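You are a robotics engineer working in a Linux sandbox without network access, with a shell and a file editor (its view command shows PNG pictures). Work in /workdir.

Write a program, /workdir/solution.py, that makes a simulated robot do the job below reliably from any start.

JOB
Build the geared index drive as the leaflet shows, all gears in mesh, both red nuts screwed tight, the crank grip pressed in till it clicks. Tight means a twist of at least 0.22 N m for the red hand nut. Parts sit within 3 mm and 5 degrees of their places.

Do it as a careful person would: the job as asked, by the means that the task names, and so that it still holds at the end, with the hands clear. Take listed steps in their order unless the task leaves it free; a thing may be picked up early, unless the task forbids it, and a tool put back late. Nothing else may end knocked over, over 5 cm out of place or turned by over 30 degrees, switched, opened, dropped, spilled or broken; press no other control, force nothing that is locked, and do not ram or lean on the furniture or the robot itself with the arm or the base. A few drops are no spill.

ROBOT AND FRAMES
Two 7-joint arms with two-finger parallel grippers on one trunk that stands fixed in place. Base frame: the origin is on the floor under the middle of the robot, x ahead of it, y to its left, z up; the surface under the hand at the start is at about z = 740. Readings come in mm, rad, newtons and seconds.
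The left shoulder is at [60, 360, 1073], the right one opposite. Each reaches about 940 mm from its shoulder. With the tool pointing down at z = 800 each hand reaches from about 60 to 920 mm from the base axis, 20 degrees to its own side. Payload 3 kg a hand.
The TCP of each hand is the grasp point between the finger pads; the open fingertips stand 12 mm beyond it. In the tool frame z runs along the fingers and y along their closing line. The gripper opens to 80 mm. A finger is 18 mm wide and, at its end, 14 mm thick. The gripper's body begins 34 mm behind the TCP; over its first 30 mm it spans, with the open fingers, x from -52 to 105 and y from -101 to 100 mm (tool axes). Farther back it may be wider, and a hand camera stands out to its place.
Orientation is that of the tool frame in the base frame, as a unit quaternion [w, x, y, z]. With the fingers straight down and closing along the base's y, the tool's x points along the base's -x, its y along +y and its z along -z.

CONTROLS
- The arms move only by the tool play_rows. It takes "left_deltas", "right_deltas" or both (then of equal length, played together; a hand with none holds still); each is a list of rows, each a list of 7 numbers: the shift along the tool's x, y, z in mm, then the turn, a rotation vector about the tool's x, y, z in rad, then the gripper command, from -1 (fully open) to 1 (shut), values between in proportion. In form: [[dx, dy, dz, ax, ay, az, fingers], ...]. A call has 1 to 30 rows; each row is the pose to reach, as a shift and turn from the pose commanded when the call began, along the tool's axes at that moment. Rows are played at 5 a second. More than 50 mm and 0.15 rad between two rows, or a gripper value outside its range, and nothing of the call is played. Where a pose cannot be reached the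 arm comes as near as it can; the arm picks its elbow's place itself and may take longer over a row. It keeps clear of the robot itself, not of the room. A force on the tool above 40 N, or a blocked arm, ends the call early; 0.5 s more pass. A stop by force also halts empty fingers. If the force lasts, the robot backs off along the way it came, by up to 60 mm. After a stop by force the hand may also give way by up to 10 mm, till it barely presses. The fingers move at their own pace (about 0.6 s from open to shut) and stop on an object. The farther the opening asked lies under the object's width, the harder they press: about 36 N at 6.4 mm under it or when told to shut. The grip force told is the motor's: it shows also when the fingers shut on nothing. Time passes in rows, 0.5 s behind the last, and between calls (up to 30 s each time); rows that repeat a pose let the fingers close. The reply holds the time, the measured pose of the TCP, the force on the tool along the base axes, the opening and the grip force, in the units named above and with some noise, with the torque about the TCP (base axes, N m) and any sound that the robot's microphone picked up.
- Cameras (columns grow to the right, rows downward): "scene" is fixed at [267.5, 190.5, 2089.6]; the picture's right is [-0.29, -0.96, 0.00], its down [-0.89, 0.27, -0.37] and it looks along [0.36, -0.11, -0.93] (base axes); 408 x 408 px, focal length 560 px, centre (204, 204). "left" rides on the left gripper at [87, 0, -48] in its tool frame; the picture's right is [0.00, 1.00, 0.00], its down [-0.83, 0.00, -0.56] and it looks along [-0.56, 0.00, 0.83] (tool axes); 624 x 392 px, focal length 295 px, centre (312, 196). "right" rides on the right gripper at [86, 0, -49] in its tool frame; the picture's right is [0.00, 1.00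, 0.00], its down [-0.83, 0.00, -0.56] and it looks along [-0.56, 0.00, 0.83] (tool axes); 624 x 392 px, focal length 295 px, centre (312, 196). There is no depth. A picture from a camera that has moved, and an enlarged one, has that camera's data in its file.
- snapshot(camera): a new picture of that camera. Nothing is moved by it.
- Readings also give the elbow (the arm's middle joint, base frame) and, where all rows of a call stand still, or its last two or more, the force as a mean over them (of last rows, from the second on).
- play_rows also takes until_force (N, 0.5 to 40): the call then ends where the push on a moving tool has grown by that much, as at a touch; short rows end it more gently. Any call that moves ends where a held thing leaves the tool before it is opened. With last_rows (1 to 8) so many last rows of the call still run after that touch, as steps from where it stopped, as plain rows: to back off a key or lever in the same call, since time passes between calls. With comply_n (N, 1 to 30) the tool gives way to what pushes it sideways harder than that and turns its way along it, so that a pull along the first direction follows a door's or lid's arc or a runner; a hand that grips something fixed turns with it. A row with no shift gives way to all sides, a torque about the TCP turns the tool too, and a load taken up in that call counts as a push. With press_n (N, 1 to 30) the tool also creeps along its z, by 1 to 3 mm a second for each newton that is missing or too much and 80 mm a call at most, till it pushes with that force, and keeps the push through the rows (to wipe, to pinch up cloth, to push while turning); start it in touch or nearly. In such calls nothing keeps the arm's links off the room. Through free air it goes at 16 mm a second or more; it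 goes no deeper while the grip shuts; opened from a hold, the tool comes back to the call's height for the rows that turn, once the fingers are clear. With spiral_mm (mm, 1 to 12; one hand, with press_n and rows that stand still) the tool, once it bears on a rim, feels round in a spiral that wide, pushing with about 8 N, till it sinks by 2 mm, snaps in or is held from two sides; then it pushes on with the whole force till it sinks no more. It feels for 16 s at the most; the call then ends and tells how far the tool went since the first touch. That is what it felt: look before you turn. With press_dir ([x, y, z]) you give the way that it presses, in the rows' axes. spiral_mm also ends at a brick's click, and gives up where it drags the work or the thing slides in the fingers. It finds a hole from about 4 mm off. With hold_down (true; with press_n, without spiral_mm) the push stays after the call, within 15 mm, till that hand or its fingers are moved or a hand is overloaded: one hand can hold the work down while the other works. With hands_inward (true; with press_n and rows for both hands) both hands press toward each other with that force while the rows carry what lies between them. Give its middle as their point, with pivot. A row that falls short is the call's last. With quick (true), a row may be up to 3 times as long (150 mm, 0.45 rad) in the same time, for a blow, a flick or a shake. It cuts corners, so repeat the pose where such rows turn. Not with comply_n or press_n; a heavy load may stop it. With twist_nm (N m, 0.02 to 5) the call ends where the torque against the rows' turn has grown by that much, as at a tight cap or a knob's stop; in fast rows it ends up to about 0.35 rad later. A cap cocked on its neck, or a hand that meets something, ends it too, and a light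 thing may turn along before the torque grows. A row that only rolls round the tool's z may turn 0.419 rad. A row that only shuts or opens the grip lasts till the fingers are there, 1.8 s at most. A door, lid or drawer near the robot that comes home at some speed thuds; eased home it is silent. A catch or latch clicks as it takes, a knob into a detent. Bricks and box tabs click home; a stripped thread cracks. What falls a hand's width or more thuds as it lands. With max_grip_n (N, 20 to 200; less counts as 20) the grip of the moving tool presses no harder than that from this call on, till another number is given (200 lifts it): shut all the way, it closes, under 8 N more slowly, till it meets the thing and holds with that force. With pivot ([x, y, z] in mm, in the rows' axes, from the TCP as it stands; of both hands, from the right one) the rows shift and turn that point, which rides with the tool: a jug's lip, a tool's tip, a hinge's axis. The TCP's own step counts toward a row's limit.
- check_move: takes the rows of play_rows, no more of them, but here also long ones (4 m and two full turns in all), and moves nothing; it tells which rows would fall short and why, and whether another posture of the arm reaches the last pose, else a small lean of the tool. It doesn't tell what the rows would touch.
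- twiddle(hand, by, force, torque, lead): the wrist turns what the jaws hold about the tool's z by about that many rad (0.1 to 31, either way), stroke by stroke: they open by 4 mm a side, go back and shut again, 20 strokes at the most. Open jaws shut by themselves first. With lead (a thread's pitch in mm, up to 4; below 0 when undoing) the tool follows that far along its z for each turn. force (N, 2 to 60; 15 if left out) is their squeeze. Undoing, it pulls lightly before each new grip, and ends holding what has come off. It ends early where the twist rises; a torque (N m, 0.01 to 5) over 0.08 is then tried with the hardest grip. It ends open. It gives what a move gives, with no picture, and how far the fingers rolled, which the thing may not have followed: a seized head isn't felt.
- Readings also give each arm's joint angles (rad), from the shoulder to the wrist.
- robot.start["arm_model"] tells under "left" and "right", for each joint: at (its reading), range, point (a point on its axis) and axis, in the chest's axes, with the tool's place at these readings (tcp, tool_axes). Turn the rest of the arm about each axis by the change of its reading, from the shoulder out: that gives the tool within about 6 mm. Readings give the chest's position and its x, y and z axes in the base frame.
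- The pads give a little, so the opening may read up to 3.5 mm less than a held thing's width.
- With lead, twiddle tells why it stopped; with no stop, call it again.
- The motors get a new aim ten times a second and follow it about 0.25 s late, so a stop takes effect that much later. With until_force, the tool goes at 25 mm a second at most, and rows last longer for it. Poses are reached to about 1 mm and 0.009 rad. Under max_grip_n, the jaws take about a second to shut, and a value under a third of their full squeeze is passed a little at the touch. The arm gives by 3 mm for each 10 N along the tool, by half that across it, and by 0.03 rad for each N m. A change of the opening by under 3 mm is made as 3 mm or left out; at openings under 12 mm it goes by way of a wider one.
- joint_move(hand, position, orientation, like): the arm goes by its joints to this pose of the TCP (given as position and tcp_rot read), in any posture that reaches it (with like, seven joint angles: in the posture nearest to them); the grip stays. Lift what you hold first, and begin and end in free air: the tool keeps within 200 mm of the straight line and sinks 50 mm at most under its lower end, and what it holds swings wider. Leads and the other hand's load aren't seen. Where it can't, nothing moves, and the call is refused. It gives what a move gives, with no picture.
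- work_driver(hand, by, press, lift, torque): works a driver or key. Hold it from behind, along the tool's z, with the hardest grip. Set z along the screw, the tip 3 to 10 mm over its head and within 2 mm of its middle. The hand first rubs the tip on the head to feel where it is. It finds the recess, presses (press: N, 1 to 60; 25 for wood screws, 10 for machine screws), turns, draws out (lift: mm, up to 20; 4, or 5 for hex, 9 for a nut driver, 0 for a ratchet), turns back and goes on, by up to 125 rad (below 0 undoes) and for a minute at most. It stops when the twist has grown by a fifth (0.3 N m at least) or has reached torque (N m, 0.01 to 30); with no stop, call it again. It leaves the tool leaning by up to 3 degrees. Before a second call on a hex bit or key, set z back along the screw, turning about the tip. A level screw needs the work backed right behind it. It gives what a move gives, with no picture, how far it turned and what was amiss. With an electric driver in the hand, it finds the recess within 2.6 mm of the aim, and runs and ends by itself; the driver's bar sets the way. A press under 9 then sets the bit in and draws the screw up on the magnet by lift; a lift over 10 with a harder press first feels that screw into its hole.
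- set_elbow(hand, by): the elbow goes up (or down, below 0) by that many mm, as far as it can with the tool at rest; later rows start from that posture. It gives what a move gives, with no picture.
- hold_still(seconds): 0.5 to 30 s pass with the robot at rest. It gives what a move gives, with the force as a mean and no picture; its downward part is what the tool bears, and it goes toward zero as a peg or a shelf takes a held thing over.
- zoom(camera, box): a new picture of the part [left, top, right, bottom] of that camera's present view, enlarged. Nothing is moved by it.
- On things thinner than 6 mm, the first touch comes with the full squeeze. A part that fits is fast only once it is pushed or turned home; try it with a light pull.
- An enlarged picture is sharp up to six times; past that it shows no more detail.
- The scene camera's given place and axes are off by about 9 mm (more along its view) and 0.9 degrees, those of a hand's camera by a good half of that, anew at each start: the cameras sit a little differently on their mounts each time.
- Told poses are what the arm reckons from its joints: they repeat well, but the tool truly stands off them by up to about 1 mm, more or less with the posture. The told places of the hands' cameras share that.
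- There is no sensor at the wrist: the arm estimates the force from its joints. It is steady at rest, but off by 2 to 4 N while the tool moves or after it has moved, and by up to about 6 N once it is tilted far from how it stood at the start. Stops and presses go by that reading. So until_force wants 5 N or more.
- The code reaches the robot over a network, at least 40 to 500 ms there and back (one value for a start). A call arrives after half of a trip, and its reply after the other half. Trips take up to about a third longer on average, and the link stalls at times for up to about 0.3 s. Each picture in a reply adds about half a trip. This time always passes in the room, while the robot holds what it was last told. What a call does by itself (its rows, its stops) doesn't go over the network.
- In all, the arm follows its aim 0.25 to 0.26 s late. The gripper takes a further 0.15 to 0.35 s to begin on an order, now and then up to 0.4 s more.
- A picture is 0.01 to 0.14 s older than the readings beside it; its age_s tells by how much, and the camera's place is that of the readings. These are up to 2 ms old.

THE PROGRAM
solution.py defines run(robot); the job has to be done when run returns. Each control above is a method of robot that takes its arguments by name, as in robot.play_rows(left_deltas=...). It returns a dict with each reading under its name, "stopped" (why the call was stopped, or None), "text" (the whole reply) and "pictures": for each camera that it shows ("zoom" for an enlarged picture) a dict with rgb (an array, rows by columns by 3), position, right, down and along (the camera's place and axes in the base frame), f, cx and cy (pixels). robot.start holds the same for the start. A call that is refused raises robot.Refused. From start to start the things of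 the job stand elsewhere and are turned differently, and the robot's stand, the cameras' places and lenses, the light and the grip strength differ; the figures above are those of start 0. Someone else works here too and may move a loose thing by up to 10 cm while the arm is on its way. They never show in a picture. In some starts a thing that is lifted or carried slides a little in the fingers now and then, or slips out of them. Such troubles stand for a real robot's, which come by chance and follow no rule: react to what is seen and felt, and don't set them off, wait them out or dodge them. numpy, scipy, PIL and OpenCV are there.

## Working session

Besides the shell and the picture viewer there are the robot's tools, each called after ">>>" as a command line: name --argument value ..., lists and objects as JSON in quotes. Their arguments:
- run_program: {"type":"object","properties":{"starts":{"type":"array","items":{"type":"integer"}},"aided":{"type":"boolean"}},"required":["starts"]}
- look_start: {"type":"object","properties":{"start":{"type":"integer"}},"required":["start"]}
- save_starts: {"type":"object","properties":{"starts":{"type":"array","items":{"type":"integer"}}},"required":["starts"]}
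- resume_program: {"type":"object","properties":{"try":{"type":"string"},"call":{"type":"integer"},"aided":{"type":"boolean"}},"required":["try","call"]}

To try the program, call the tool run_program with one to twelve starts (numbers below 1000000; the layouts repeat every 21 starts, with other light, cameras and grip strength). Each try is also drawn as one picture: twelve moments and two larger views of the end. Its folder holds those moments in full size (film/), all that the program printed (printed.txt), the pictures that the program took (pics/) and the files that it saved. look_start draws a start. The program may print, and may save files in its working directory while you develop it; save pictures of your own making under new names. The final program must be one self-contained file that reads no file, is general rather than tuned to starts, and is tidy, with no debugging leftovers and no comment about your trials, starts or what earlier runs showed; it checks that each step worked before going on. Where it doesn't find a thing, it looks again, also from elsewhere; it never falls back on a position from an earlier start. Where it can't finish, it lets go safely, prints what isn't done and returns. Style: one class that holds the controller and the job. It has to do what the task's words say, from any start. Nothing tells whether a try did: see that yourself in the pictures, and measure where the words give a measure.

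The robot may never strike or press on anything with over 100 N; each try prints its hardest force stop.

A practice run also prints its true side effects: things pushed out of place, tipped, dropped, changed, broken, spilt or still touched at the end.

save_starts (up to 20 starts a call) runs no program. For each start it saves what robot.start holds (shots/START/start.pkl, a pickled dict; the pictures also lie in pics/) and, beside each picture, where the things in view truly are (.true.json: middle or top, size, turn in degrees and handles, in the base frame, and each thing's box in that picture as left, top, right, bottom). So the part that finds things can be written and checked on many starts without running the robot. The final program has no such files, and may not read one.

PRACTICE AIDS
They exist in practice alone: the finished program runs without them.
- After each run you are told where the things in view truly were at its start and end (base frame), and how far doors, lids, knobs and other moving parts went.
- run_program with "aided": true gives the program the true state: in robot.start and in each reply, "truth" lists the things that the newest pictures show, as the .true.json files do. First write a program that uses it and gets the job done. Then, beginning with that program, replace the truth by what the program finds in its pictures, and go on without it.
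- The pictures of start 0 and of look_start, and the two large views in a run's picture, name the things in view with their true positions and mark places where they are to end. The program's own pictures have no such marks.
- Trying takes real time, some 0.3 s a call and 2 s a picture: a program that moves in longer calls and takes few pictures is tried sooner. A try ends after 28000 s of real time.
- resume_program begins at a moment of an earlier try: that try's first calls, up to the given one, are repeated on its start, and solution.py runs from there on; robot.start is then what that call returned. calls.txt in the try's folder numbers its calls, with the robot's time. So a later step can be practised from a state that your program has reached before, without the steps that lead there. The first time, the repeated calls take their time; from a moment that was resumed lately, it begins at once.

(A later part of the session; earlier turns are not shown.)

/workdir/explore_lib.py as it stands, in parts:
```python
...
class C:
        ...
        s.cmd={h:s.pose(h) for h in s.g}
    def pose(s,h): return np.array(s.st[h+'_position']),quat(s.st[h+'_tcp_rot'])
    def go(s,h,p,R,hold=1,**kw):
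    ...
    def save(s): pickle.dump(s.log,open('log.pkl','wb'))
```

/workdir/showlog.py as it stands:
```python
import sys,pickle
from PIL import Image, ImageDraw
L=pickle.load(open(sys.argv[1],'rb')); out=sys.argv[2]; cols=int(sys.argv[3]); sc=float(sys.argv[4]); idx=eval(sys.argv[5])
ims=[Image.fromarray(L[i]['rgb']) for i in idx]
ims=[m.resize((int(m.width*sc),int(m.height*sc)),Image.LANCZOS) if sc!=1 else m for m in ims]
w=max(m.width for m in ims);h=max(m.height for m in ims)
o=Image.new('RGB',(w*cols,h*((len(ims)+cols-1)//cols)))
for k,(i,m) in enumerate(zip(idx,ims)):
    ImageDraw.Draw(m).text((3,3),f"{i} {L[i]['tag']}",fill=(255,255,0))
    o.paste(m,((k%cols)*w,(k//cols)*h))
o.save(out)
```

View /workdir/pics/a.png

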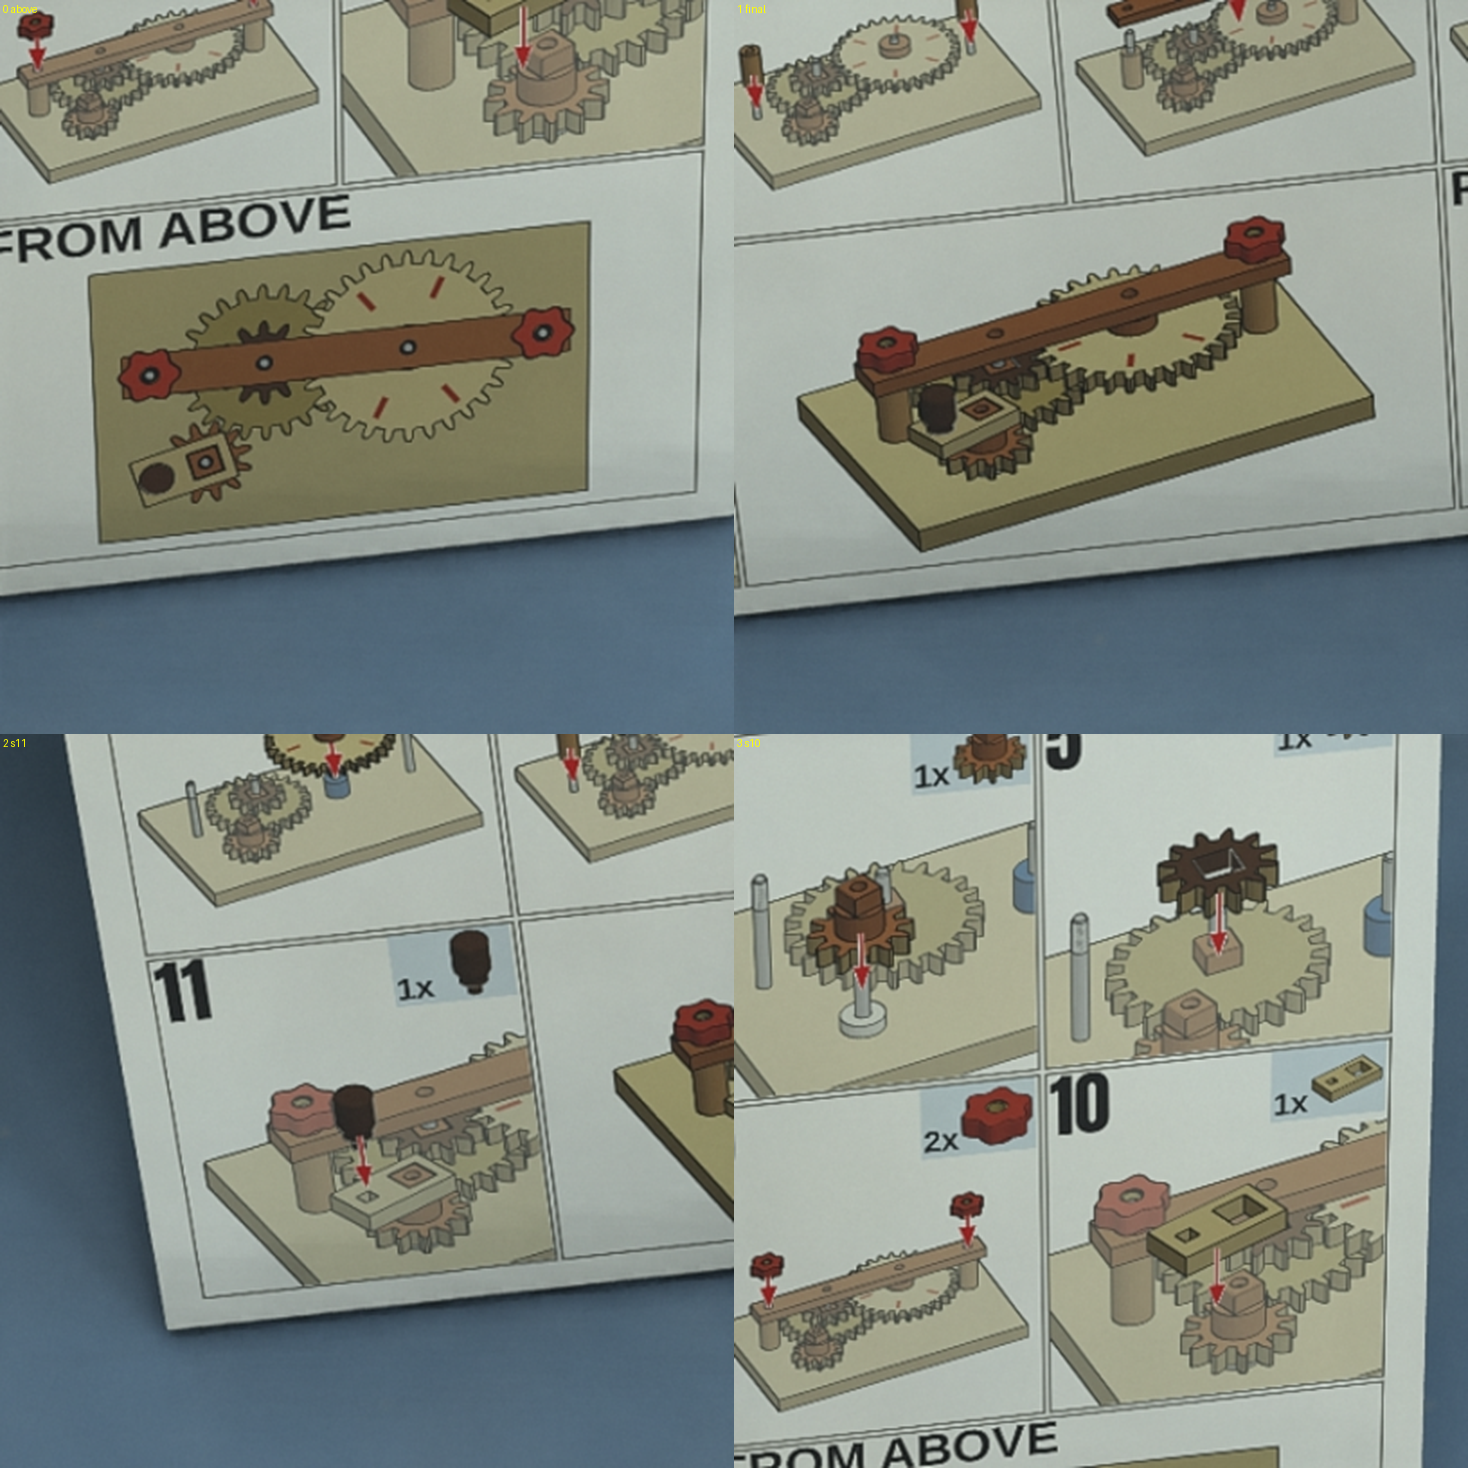

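View /workdir/pics/b.png

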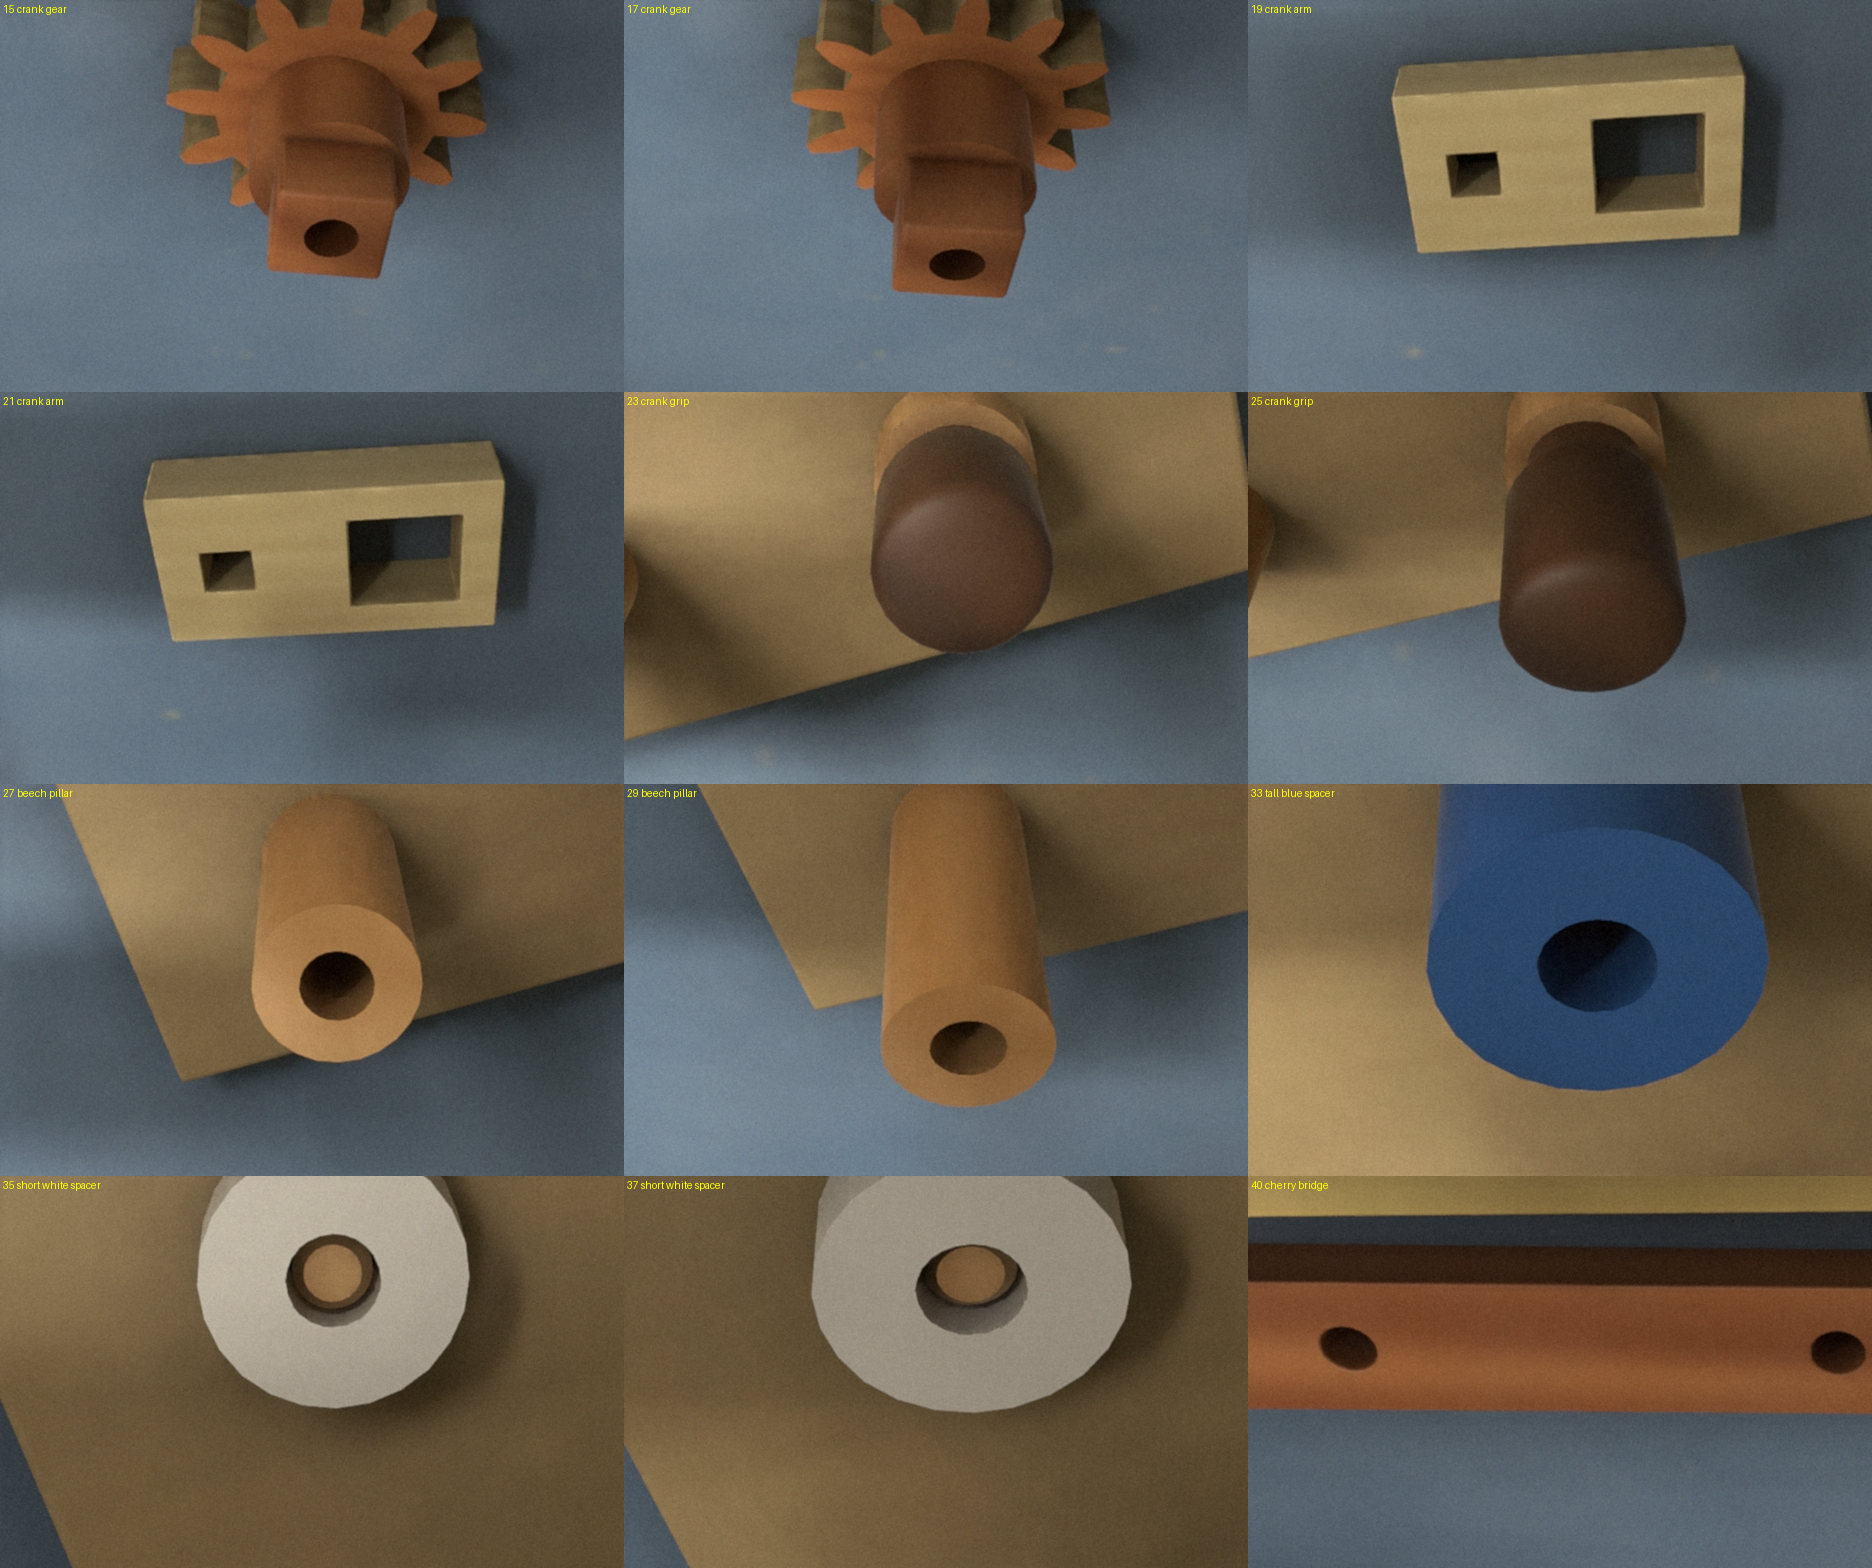

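```bash
cd /workdir; cat > vis.py <<'EOF'
import cv2
import numpy as np
from scipy.spatial.transform import Rotation
from types import SimpleNamespace

# ---------------------------------------------------------------- poses (4 x 4, mm)

def frame(at=(0, 0, 0), turn=(0, 0, 0)):
    """Pose from a position and a rotation vector."""
    pose = np.eye(4)
    pose[:3, :3] = cv2.Rodrigues(np.array(turn, float))[0]
    pose[:3, 3] = at
    return pose


def flat(x, y, z, yaw=0.0):
    """Upright pose, turned by yaw about the vertical."""
    return frame((x, y, z), (0, 0, yaw))


def inverse(pose):
    out = np.eye(4)
    out[:3, :3] = pose[:3, :3].T
    out[:3, 3] = -pose[:3, :3].T @ pose[:3, 3]
    return out


def apply(pose, points):
    return np.asarray(points, float) @ pose[:3, :3].T + pose[:3, 3]


def turn_of(pose):
    return Rotation.from_matrix(pose[:3, :3]).as_rotvec()


def yaw_of(pose):
    return np.arctan2(pose[1, 0], pose[0, 0])


def lean_of(pose):
    return np.arccos(np.clip(pose[2, 2], -1, 1))


def wrap(angle, period=2 * np.pi):
    return (angle + period / 2) % period - period / 2


def norm(vector):
    return np.linalg.norm(vector, axis=-1)


# ---------------------------------------------------------------- shapes

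def circle(radius, at=(0, 0)):
    a = np.linspace(0, 2 * np.pi, 48, endpoint=False)
    return np.c_[np.cos(a), np.sin(a)] * radius + at


def oblong(length, width, at=(0, 0)):
    return np.array([[1, 1], [-1, 1], [-1, -1], [1, -1]]) * [length / 2, width / 2] + at


def prism(outline, low, high, holes=(), rims=(0, 1), sides=True):
    """An outline drawn up from low to high; rims and sides name the edges that show."""
    origin = outline.min(0) - 1
    cell = max(0.2, np.ptp(outline, axis=0).max() / 700)
    size = np.ceil((outline.max(0) + 1 - origin) / cell).astype(int)
    mask = np.zeros(size[::-1], np.uint8)
    for ring, value in [(outline, 1)] + [(hole, 0) for hole in holes]:
        cv2.fillPoly(mask, [np.round((ring - origin) / cell * 16).astype(np.int32)], value, shift=4)
    mask = cv2.erode(mask, np.ones((3, 3), np.uint8), iterations=2)
    radii = norm(outline - outline.mean(0))
    is_round = len(outline) > 8 and np.ptp(radii) < 0.01
    return SimpleNamespace(outline=outline, holes=list(holes), low=low, high=high, rims=rims, sides=sides,
                           origin=origin, cell=cell, mask=mask, radius=radii[0] if is_round else None)


def ring_samples(ring, step):
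    """Evenly spaced points and tangents round a closed line."""
    sides = np.roll(ring, -1, 0) - ring
    lengths = norm(sides)
    ends = np.cumsum(lengths)
    count = max(16, int(ends[-1] / step))
    along = (np.arange(count) + 0.5) * ends[-1] / count
    i = np.searchsorted(ends, along)
    tangents = sides[i] / lengths[i, None]
    return ring[i] + tangents * (along - ends[i] + lengths[i])[:, None], tangents


def edges_of(solids, eye, step):
    """Points and tangents on the edges of a shape, as seen from eye (in the shape's frame)."""
    points, tangents = [], []
    for solid in solids:
        for rim in solid.rims:
            for ring in [solid.outline] + solid.holes:
                p, t = ring_samples(ring, step)
                points.append(np.c_[p, np.full(len(p), (solid.low, solid.high)[rim])])
                tangents.append(np.c_[t, np.zeros(len(t))])
        if not solid.sides:
            continue
        feet = solid.outline if len(solid.outline) == 4 else []
        if solid.radius:
            centre = solid.outline.mean(0)
            offset = eye[:2] - centre
            if norm(offset) > 1.5 * solid.radius:
                a = np.arctan2(offset[1], offset[0]) + np.array([-1, 1]) * np.arccos(solid.radius / norm(offset))
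                feet = centre + solid.radius * np.c_[np.cos(a), np.sin(a)]
        z = np.arange(solid.low + step, solid.high - step / 2, step)
        for foot in feet:
            points.append(np.c_[np.tile(foot, (len(z), 1)), z])
            tangents.append(np.tile([0., 0, 1], (len(z), 1)))
    return np.vstack(points), np.vstack(tangents)


def hidden(points, eye, solids):
    """Which points have one of the solids between them and the eye (all in the solids' frame)."""
    rays = eye - points
    rays[np.abs(rays) < 1e-6] = 1e-6
    out = np.zeros(len(points), bool)
    for solid in solids:
        a = (np.r_[solid.origin, solid.low + 0.3] - points) / rays
        b = (np.r_[solid.outline.max(0), solid.high - 0.3] - points) / rays
        enter = np.minimum(a, b).max(1).clip(0, None)
        leave = np.maximum(a, b).min(1).clip(None, 1)
        i = np.flatnonzero((leave > enter) & ~out)
        t = enter[i, None] + (leave - enter)[i, None] * np.linspace(0, 1, 24)
        cells = np.rint((points[i, None, :2] + t[..., None] * rays[i, None, :2] - solid.origin) / solid.cell).astype(int)
        rows, columns = solid.mask.shape
        out[i] = solid.mask[cells[..., 1].clip(0, rows - 1), cells[..., 0].clip(0, columns - 1)].any(1)
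    return out


# ---------------------------------------------------------------- pictures

def make_view(picture, mount=np.eye(4), blockers=()):
    """A picture with its camera's told pose, its corrected pose and what may hide things in it."""
    told = np.eye(4)
    axes = np.c_[picture["right"], picture["down"], picture["along"]]
    told[:3, :3] = Rotation.from_matrix(axes).as_matrix()
    told[:3, 3] = picture["position"]
    image = cv2.GaussianBlur(picture["rgb"].astype(np.float32), (0, 0), 0.8)
    return SimpleNamespace(image=image, told=told, pose=told @ mount, f=picture["f"], blockers=list(blockers),
                           centre=np.array([picture["cx"], picture["cy"]]) - 0.5)


def project(view, points):
    local = apply(inverse(view.pose), points)
    return view.centre + view.f * local[..., :2] / local[..., 2:].clip(1, None)


def sample(image, pixels):
    pixels = np.ascontiguousarray(pixels, np.float32)
    return cv2.remap(image, pixels, None, cv2.INTER_LINEAR, borderMode=cv2.BORDER_REPLICATE)


def in_sight(view, points, margin=4):
    """Which world points lie inside the picture with nothing known in front of them."""
    pixels = project(view, points)
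    seen = np.all((pixels > margin) & (pixels < np.array(view.image.shape[1::-1]) - 1 - margin), axis=1)
    for solids, pose in view.blockers:
        back = inverse(pose)
        seen[seen] = ~hidden(apply(back, points[seen]), apply(back, view.pose[:3, 3]), solids)
    return seen


def visible_edges(view, solids, pose, spacing=5):
    """The shape's edge points that the view shows: shape frame, pixels and normals in the picture."""
    eye = apply(inverse(pose), view.pose[:3, 3])
    points, tangents = edges_of(solids, eye, max(0.6, spacing * norm(eye) / view.f))
    seen = in_sight(view, apply(pose, points))
    seen[seen] = ~hidden(points[seen], eye, solids)
    points, tangents = points[seen], tangents[seen]
    pixels = project(view, apply(pose, points))
    along = project(view, apply(pose, points + 0.1 * tangents)) - pixels
    along /= norm(along)[:, None] + 1e-9
    return points, pixels, np.c_[-along[:, 1], along[:, 0]]


def edge_profiles(view, pixels, normals, reach):
    """Contrast across each edge point, in whole pixels out to reach on either side."""
    steps = np.arange(-reach - 1, reach + 2)
    line = pixels[:, None] + normals[:, None] * steps[:, None]
    side = normals[:, None, ::-1] * [1.2, -1.2]
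    colour = (sample(view.image, line - side) + sample(view.image, line) + sample(view.image, line + side)) / 3
    return norm(colour[:, 2:] - colour[:, :-2]) / np.sqrt(colour[:, 1:-1].mean(2) + 40)


def nearest_edges(view, pixels, normals, reach):
    """Offset to the likeliest picture edge along each normal, and a weight that is 0 where none shows."""
    contrast = edge_profiles(view, pixels, normals, reach + 1)
    before, middle, after = contrast[:, :-2], contrast[:, 1:-1], contrast[:, 2:]
    steps = np.arange(-reach, reach + 1)
    merit = np.sqrt(middle) * ((middle >= before) & (middle > after)) * np.exp(-(steps / reach) ** 2)
    rows, i = np.arange(len(pixels)), merit.argmax(1)
    a, b, c = before[rows, i], middle[rows, i], after[rows, i]
    offsets = steps[i] + (0.5 * (a - c) / np.minimum(a - 2 * b + c, -1e-6)).clip(-0.5, 0.5)
    return offsets, ((b - 0.3) / 0.9).clip(0, 1) * (merit[rows, i] > 0)


def fit_edges(views, solids, model, spread, reaches):
    """Fit parameters so that the shape's edges lie on those in the views.

    model(x, view) gives the shape's pose in that view; x starts at zero, within about spread.
    reaches are the search widths of the rounds in mm. Returns x and the share of edges that were met.
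    """
    spread = np.array(spread, float)
    x = np.zeros(len(spread))
    share = 0.0
    for reach in reaches:
        slopes, misses, weights, scales = [], [], [], []
        for view in views:
            pose = model(x, view)
            points, pixels, normals = visible_edges(view, solids, pose)
            if len(points) < 8:
                continue
            world = apply(pose, points)
            per_mm = view.f / np.median(apply(inverse(view.pose), world)[:, 2])
            width = int(np.clip(round(reach * per_mm), 2, 60))
            offsets, weight = nearest_edges(view, pixels, normals, width)
            moved = [project(view, apply(model(x + d, view), points)) - pixels for d in np.diag(spread * 1e-3)]
            slopes.append(np.array([(m * normals).sum(1) * 1e3 for m in moved]).T)
            misses.append(offsets)
            weights.append(weight)
            scales.append(np.full(len(points), 0.3 * width))
        if not slopes:
            return x, 0.0
        slope, miss, weight, scale = np.vstack(slopes), *map(np.concatenate, (misses, weights, scales))
        step = np.zeros(len(x))
        for _ in range(6):
            w = weight / (1 + ((miss - slope @ step) / scale) ** 2) ** 2 / (2 * scale) ** 2
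            step = np.linalg.solve((slope.T * w) @ slope + np.eye(len(x)), slope.T @ (w * miss) - x / spread)
        x = x + step * spread
        share = np.mean((np.abs(miss - slope @ step) < 1.6 * scale) * np.minimum(1, 2 * weight))
    return x, share
EOF
cat > devtools.py <<'EOF'
from vis import *
import pickle
from PIL import Image
np.set_printoptions(suppress=True,precision=3,linewidth=200)
def overlay(view,solids,pose,sc=1,img=None,col=(255,0,255)):
    if img is None:
        img=cv2.resize(view.image.clip(0,255).astype(np.uint8),None,fx=sc,fy=sc,interpolation=cv2.INTER_CUBIC)
    _,px,n=visible_edges(view,solids,pose)
    for p in (px+.5)*sc-.5:
        cv2.circle(img,tuple(np.round(p*16).astype(int)),10,col,-1,cv2.LINE_AA,4)
    return img
def montage(ims,cols,fn):
    w=max(m.shape[1] for m in ims);h=max(m.shape[0] for m in ims)
    o=np.zeros((h*((len(ims)+cols-1)//cols),w*cols,3),np.uint8)
    for k,m in enumerate(ims): o[(k//cols)*h:(k//cols)*h+m.shape[0],(k%cols)*w:(k%cols)*w+m.shape[1]]=m
    Image.fromarray(o).save(fn)
def back(view,px,z):
    d=view.pose[:3,:3]@np.r_[(np.array(px)-view.centre)/view.f,1]; o=view.pose[:3,3]
    return o+d*(z-o[2])/d[2]
EOF
cat > t1.py <<'EOF'
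from devtools import *
import json
j=json.load(open('runs/003_start0/pics/004_left.json')); j['rgb']=np.array(Image.open('runs/003_start0/pics/004_left.png'))
v=make_view(j)
for z in (752,755):
  print(z)
  for p in [(126,197),(226,195),(334,193),(419,193),(392,115),(11,38),(511,34),(447,257),(124,261),(538,7)]: print(back(v,p,z))
for p,z in [((64,263),830),((208,239),805),((339,238),805),((458,260),830),((409,142),800)]: print(back(v,p,z))
EOF
python3 t1.py; python3 showlog.py runs/004_start0/log.pkl pics/b.png 3 1 "[4,6,7,8,11,12,13,46,49]"
```

```text
752
[746.754 -49.375 752.   ]
[744.725  31.356 752.   ]
[742.708 117.677 752.   ]
[742.634 185.336 752.   ]
[679.351 154.107 752.   ]
[633.372 -77.073 752.   ]
[631.086 216.141 752.   ]
[814.286 226.147 752.   ]
[819.998 -77.073 752.   ]
[617.793 226.162 752.   ]
755
[744.694 -47.086 755.   ]
[742.696  32.407 755.   ]
[740.71  117.403 755.   ]
[740.637 184.023 755.   ]
[678.326 153.274 755.   ]
[633.052 -74.359 755.   ]
[630.801 214.356 755.   ]
[811.189 224.208 755.   ]
[816.814 -74.359 755.   ]
[617.712 224.223 755.   ]
[738.88  -41.315 830.   ]
[743.355  32.645 805.   ]
[742.38  117.586 805.   ]
[736.154 182.565 830.   ]
[677.736 152.194 800.   ]
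```

View /workdir/pics/b.png

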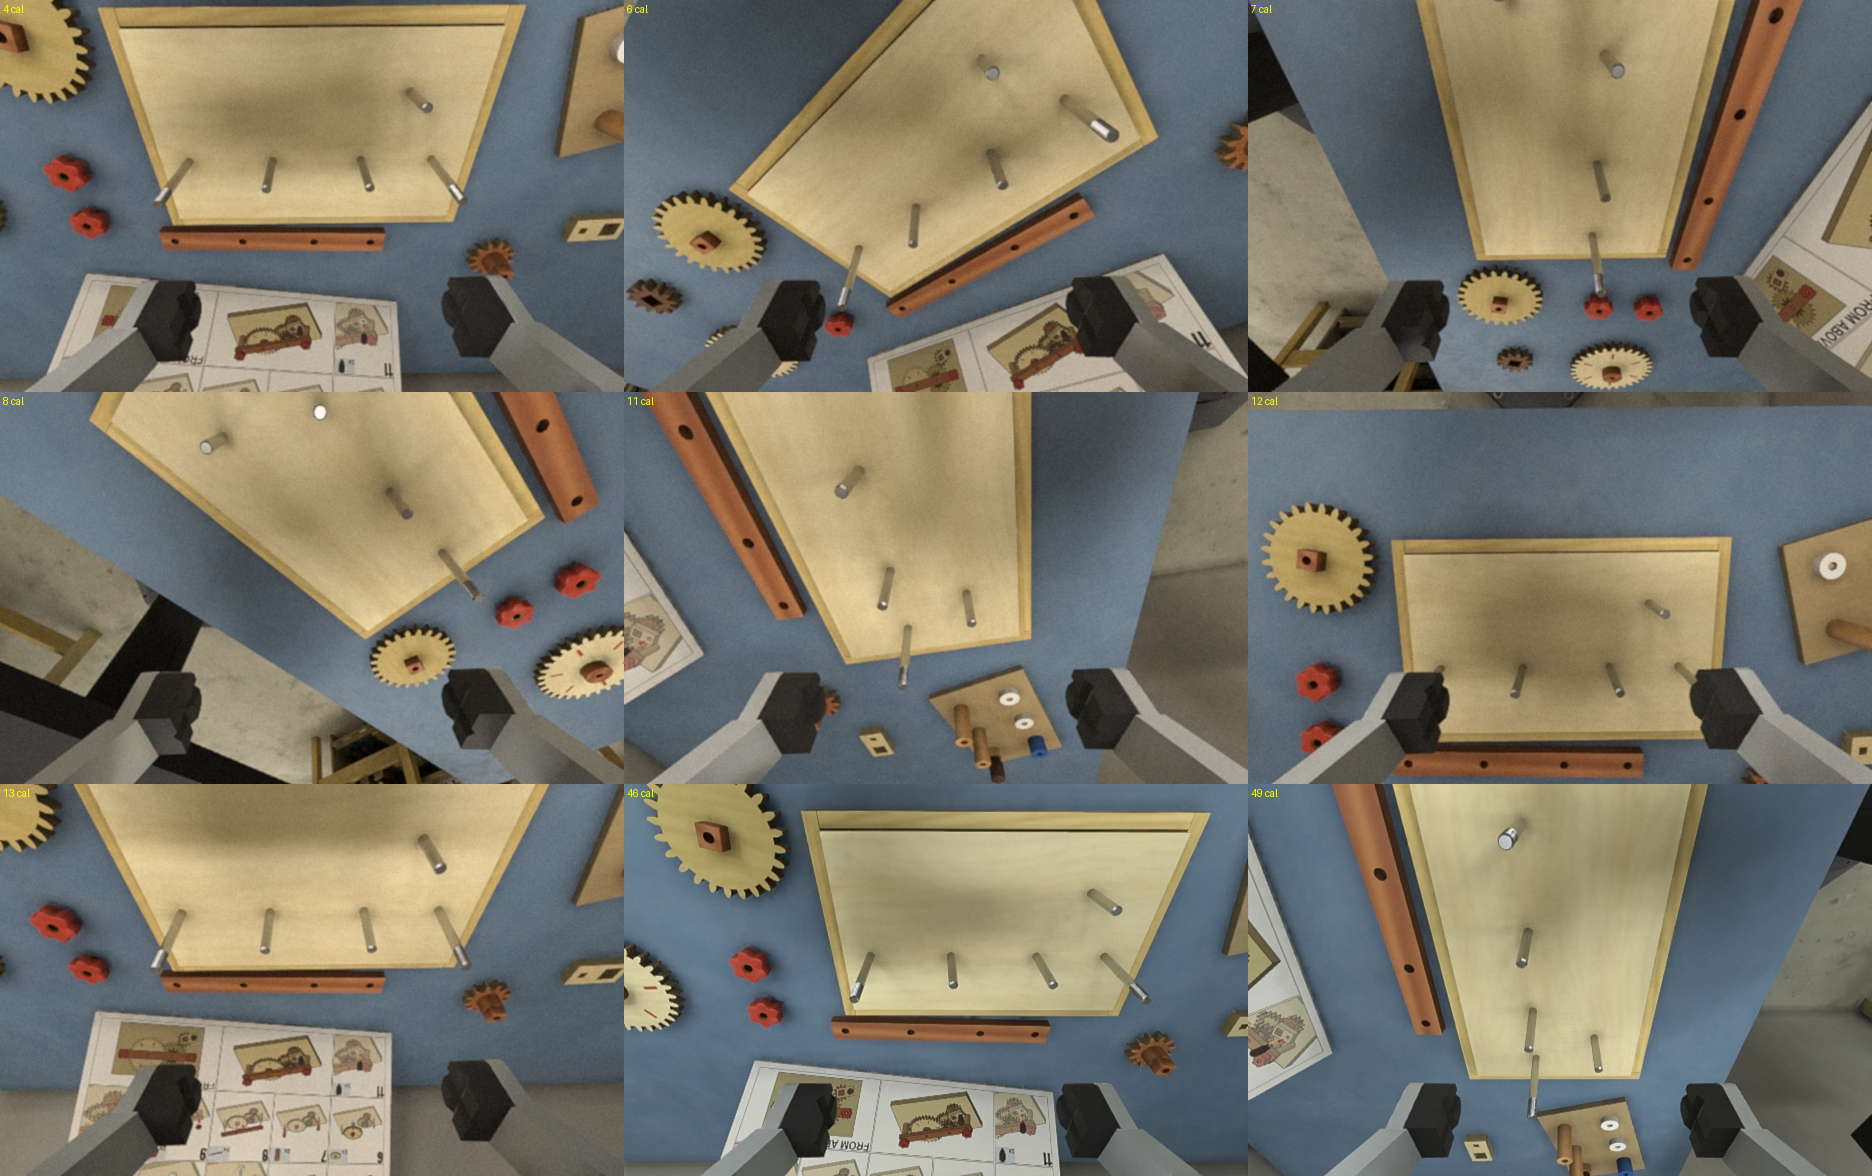

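```bash
cd /workdir; cat > t2.py <<'EOF'
from devtools import *
from scipy.optimize import least_squares
L=pickle.load(open('runs/004_start0/log.pkl','rb'))
def fingers(w):
    return [prism(oblong(24,20,(0,s*(w/2+6))),-14,14) for s in (1,-1)]+[prism(oblong(26,34,(0,s*(w/2+14))),-50,-8) for s in (1,-1)]
def tool(p):
    T=np.eye(4);T[:3,:3]=p['tcp'][1];T[:3,3]=p['tcp'][0];return T
V={h:[make_view(p,blockers=[(fingers(80),tool(p))]) for p in L if p['tag']=='cal' and p['hand']==h] for h in ('left','right')}
g=dict(rimL=316,rimW=206,rimZ=-6,plL=290,plW=180,X0=-116,X1=-48,X2=36,X3=116,Y0=18,Y1=18,Y2=18,Y3=18,X4=-84,Y4=-45,H0=75,H1=52,H2=52,H3=75,H4=42,z=755)
def build(g):
    S=[prism(oblong(g['plL'],g['plW']),-15,0,rims=(1,),sides=False),prism(oblong(g['rimL'],g['rimW']),-15,g['rimZ'],rims=(1,),sides=False)]
    for i in range(5):
        S.append(prism(circle(4,(g[f'X{i}'],g[f'Y{i}'])),0,g[f'H{i}']-1,rims=(0,1)))
    return S
keys=list(g); x=np.r_[[g[k] for k in keys],np.zeros(6*2+3*2)]
def unpack(x):
    n=len(keys); gg=dict(zip(keys,x[:n]))
    M={'left':frame(x[n:n+3],x[n+3:n+6]/100),'right':frame(x[n+6:n+9],x[n+9:n+12]/100)}
    B={'left':flat(730+x[n+12],70+x[n+13],gg['z'],-np.pi/2+x[n+14]/100),'right':flat(730+x[n+15],70+x[n+16],gg['z'],-np.pi/2+x[n+17]/100)}
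    return gg,M,B
def warp(P,k,g0,g1):
    P=P.copy()
    if k==0: P[:,0]*=g1['plL']/g0['plL'];P[:,1]*=g1['plW']/g0['plW']
    elif k==1: P[:,0]*=g1['rimL']/g0['rimL'];P[:,1]*=g1['rimW']/g0['rimW'];P[:,2]+=g1['rimZ']-g0['rimZ']
    else:
        i=k-2;P[:,0]+=g1[f'X{i}']-g0[f'X{i}'];P[:,1]+=g1[f'Y{i}']-g0[f'Y{i}'];P[:,2]*=(g1[f'H{i}']-1)/(g0[f'H{i}']-1)
    return P
x0=x.copy()
for reach in (12,8,6,5,4,3,3,2,2,2):
    g0,M,B=unpack(x); S=build(g0); obs=[]
    for h in V:
        for v in V[h]:
            v.pose=v.told@M[h]
            for k,s in enumerate(S):
                if reach>8 and k!=1: continue
                bl=v.blockers; v.blockers=bl+[([t for t in S if t is not s],B[h])]
                P,px,n=visible_edges(v,[s],B[h],spacing=4 if k<2 else 2); v.blockers=bl
                if len(P)==0: continue
                o,w=nearest_edges(v,px,n,reach)
                obs.append((h,v,k,P,px+n*o[:,None],n,w))
    def res(x,split=False):
        g1,M,B=unpack(x);r=[]
        for h,v,k,P,px,n,w in obs:
            v.pose=v.told@M[h]
            r.append(((project(v,apply(B[h],warp(P,k,g0,g1)))-px)*n).sum(1)*np.sqrt(w))
        if split: return r
        return np.concatenate(r+[(x-x0)*0.1])
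    s=least_squares(res,x,loss='cauchy',f_scale=reach*.25,max_nfev=8); x=s.x
    print(reach,np.median(np.abs(s.fun)),np.std(s.fun))
g1,M,B=unpack(x); print({k:round(float(v),2) for k,v in g1.items()}); print(x[len(keys):])
pickle.dump((g1,M,B),open('cal0.pkl','wb'))
S=build(g1); ims=[]
for h,i in (('left',1),('left',4),('right',0),('right',3)):
    v=V[h][i]; v.pose=v.told@M[h]; ims.append(overlay(v,S,B[h],1.5))
montage(ims,2,'pics/a.png')
for h in V:
  for v in V[h]:
    v.pose=v.told@M[h]
    xx,sh=fit_edges([v],S,lambda x,v:B[h]@frame(x[:3],x[3:]),[3,3,3,.02,.02,.02],[2,1.5,1.5])
    print(h,xx[:3],np.degrees(xx[3:]),round(sh,2))
EOF
time python3 t2.py
```

```text
12 0.7041860337222083 3.878132670351476
8 0.405051528037752 2.560511405846495
6 0.22394201625065382 0.9923864637746602
5 0.18932591200755283 0.6520233807746927
4 0.18354593021057147 0.5373159682173397
3 0.18042253103978056 0.4841426137165692
3 0.17969772067164977 0.48249461265398597
2 0.1747702051281882 0.41924364206510684
2 0.1749003281027284 0.4189633198280928
2 0.17532379456609606 0.41864756795273805
{'rimL': 315.56, 'rimW': 205.99, 'rimZ': -5.42, 'plL': 289.12, 'plW': 179.1, 'X0': -112.25, 'X1': -45.15, 'X2': 38.87, 'X3': 117.93, 'Y0': 20.25, 'Y1': 20.22, 'Y2': 20.2, 'Y3': 20.23, 'X4': -81.22, 'Y4': -42.15, 'H0': 71.94, 'H1': 51.69, 'H2': 51.56, 'H3': 71.98, 'H4': 43.78, 'z': 757.57}
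[-3.588  8.203  2.942  0.124  0.641  1.134 -4.654 -2.764 -6.45   0.27   0.393 -0.259 -0.904 -0.357  0.067 -1.156 -0.214  0.112]
left [ 0.283 -0.185 -0.122] [0.066 0.046 0.001] 0.98
left [-0.111  0.122 -0.025] [ 0.014 -0.022  0.005] 0.94
left [0.035 0.042 0.302] [-0.067  0.081  0.072] 0.95
left [ 0.108 -0.036 -0.052] [-0.022 -0.02  -0.013] 0.98
left [ 0.005  0.318 -0.128] [-0.076  0.045 -0.003] 0.86
left [ 0.275 -0.134  0.079] [0.012 0.026 0.002] 0.93
left [-0.104 -0.092 -0.248] [ 0.015  0.013 -0.015] 0.97
left [-0.335  0.126  0.019] [ 0.004 -0.025 -0.046] 0.98
left [ 0.003 -0.019  0.147] [-0.042  0.038 -0.032] 0.99
left [-0.023  0.059 -0.149] [0.055 0.042 0.062] 0.96
right [-0.052  0.004 -0.081] [ 0.057 -0.002 -0.048] 0.97
right [-0.192 -0.128  0.383] [-0.115 -0.079 -0.019] 0.97
right [ 0.091 -0.018  0.091] [-0.048 -0.039 -0.032] 0.97
right [-0.262  0.115  0.029] [-0.025  0.021 -0.016] 0.93
right [ 0.078 -0.1   -0.135] [ 0.032 -0.056 -0.003] 0.93
right [0.11  0.106 0.007] [-0.073 -0.022  0.014] 0.96
right [ 0.026 -0.087  0.102] [-0.008 -0.01   0.016] 0.98
right [ 0.226  0.205 -0.426] [-0.09  -0.048 -0.008] 0.96
right [-0.042 -0.001  0.032] [-0.071 -0.025 -0.029] 0.98
right [-0.     0.04   0.169] [-0.021 -0.051 -0.004] 0.97
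real	0m13.837s
user	0m20.755s
sys	0m0.316s
```

View /workdir/pics/a.png

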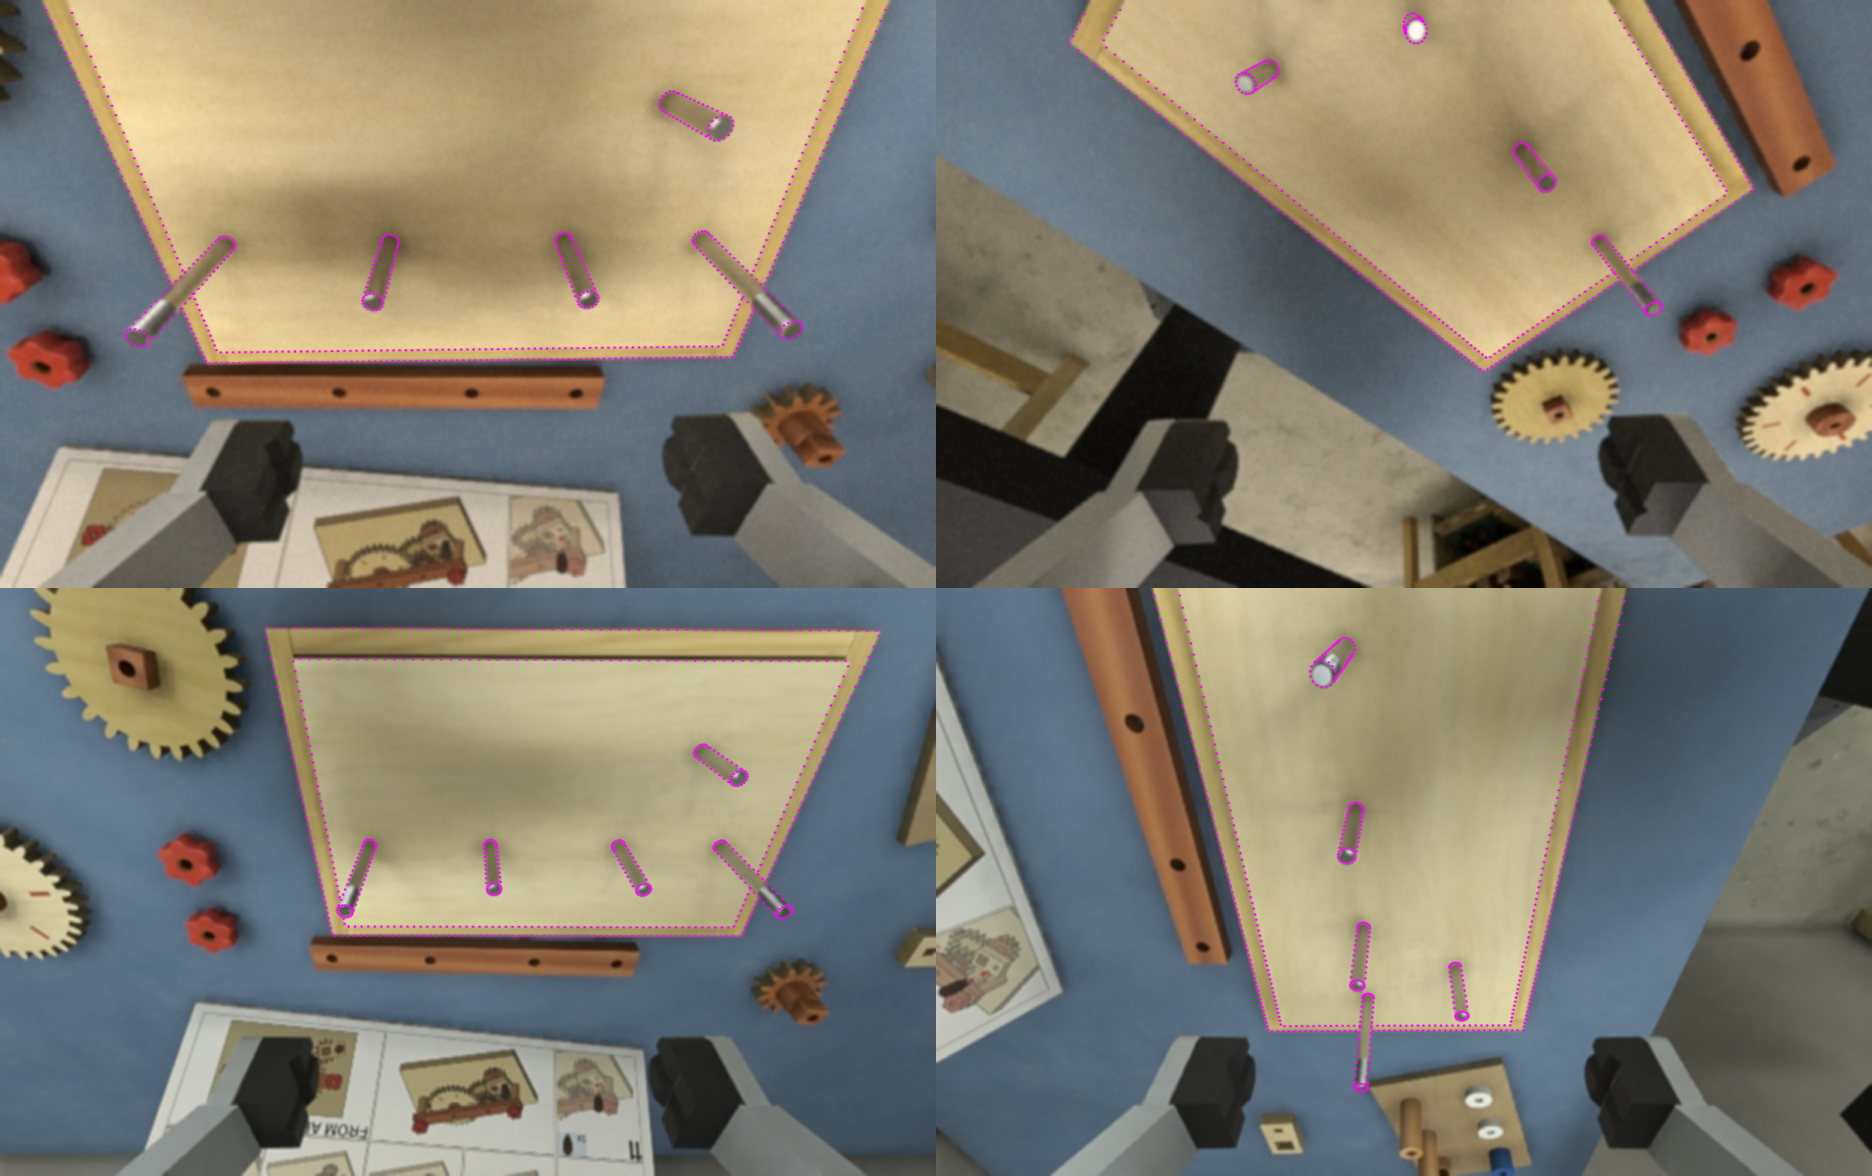

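```bash
cd /workdir
cat > t3.py <<'EOF'
from devtools import *
L=pickle.load(open('runs/004_start0/log.pkl','rb'))
g,M,B=pickle.load(open('cal0.pkl','rb'))
def ortho(i,c,z,half,yaw=0,N=620):
    v=make_view(L[i],M[L[i]['hand']])
    a=(np.arange(N)-N/2+.5)*2*half/N
    X,Y=np.meshgrid(a,-a); P=apply(flat(c[0]-.9,c[1]-.3,z-.4,np.radians(yaw)),np.stack([X,Y,0*X],-1))
    im=sample(v.image,project(v,P)).clip(0,255).astype(np.uint8)
    im=(255*(im/255.)**.8).astype(np.uint8)
    for t in range(-int(half//10)*10,int(half)+1,10):
        q=int(round(t*N/2/half+N/2-.5))
        im[q,::4]=(0,255,0); im[::4,q]=(0,255,0)
    return im
ims=[ortho(57,(644,-158),752,55,-103),ortho(57,(644,-158),764,20,-103),ortho(61,(648,-308),752,30,-109),ortho(65,(796,-334),752,66,-88),ortho(69,(765,-174),759,22,-60),ortho(19,(848,401),752,32,-87),ortho(15,(895,293),752,30,-98),ortho(15,(895,293),780,20,-98),ortho(38,(861,22),752,135,-91)]
montage(ims,3,'pics/a.png')
EOF
python3 t3.py
```

```text
Traceback (most recent call last):
  File "/workdir/t3.py", line 14, in <module>
    ims=[ortho(57,(644,-158),752,55,-103),ortho(57,(644,-158),764,20,-103),ortho(61,(648,-308),752,30,-109),ortho(65,(796,-334),752,66,-88),ortho(69,(765,-174),759,22,-60),ortho(19,(848,401),752,32,-87),ortho(15,(895,293),752,30,-98),ortho(15,(895,293),780,20,-98),ortho(38,(861,22),752,135,-91)]
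                                          ~~~~~^^^^^^^^^^^^^^^^^^^^^^^^^^^
  File "/workdir/t3.py", line 12, in ortho
    im[q,::4]=(0,255,0); im[::4,q]=(0,255,0)
    ~~^^^^^^^
IndexError: index 620 is out of bounds for axis 0 with size 620
```

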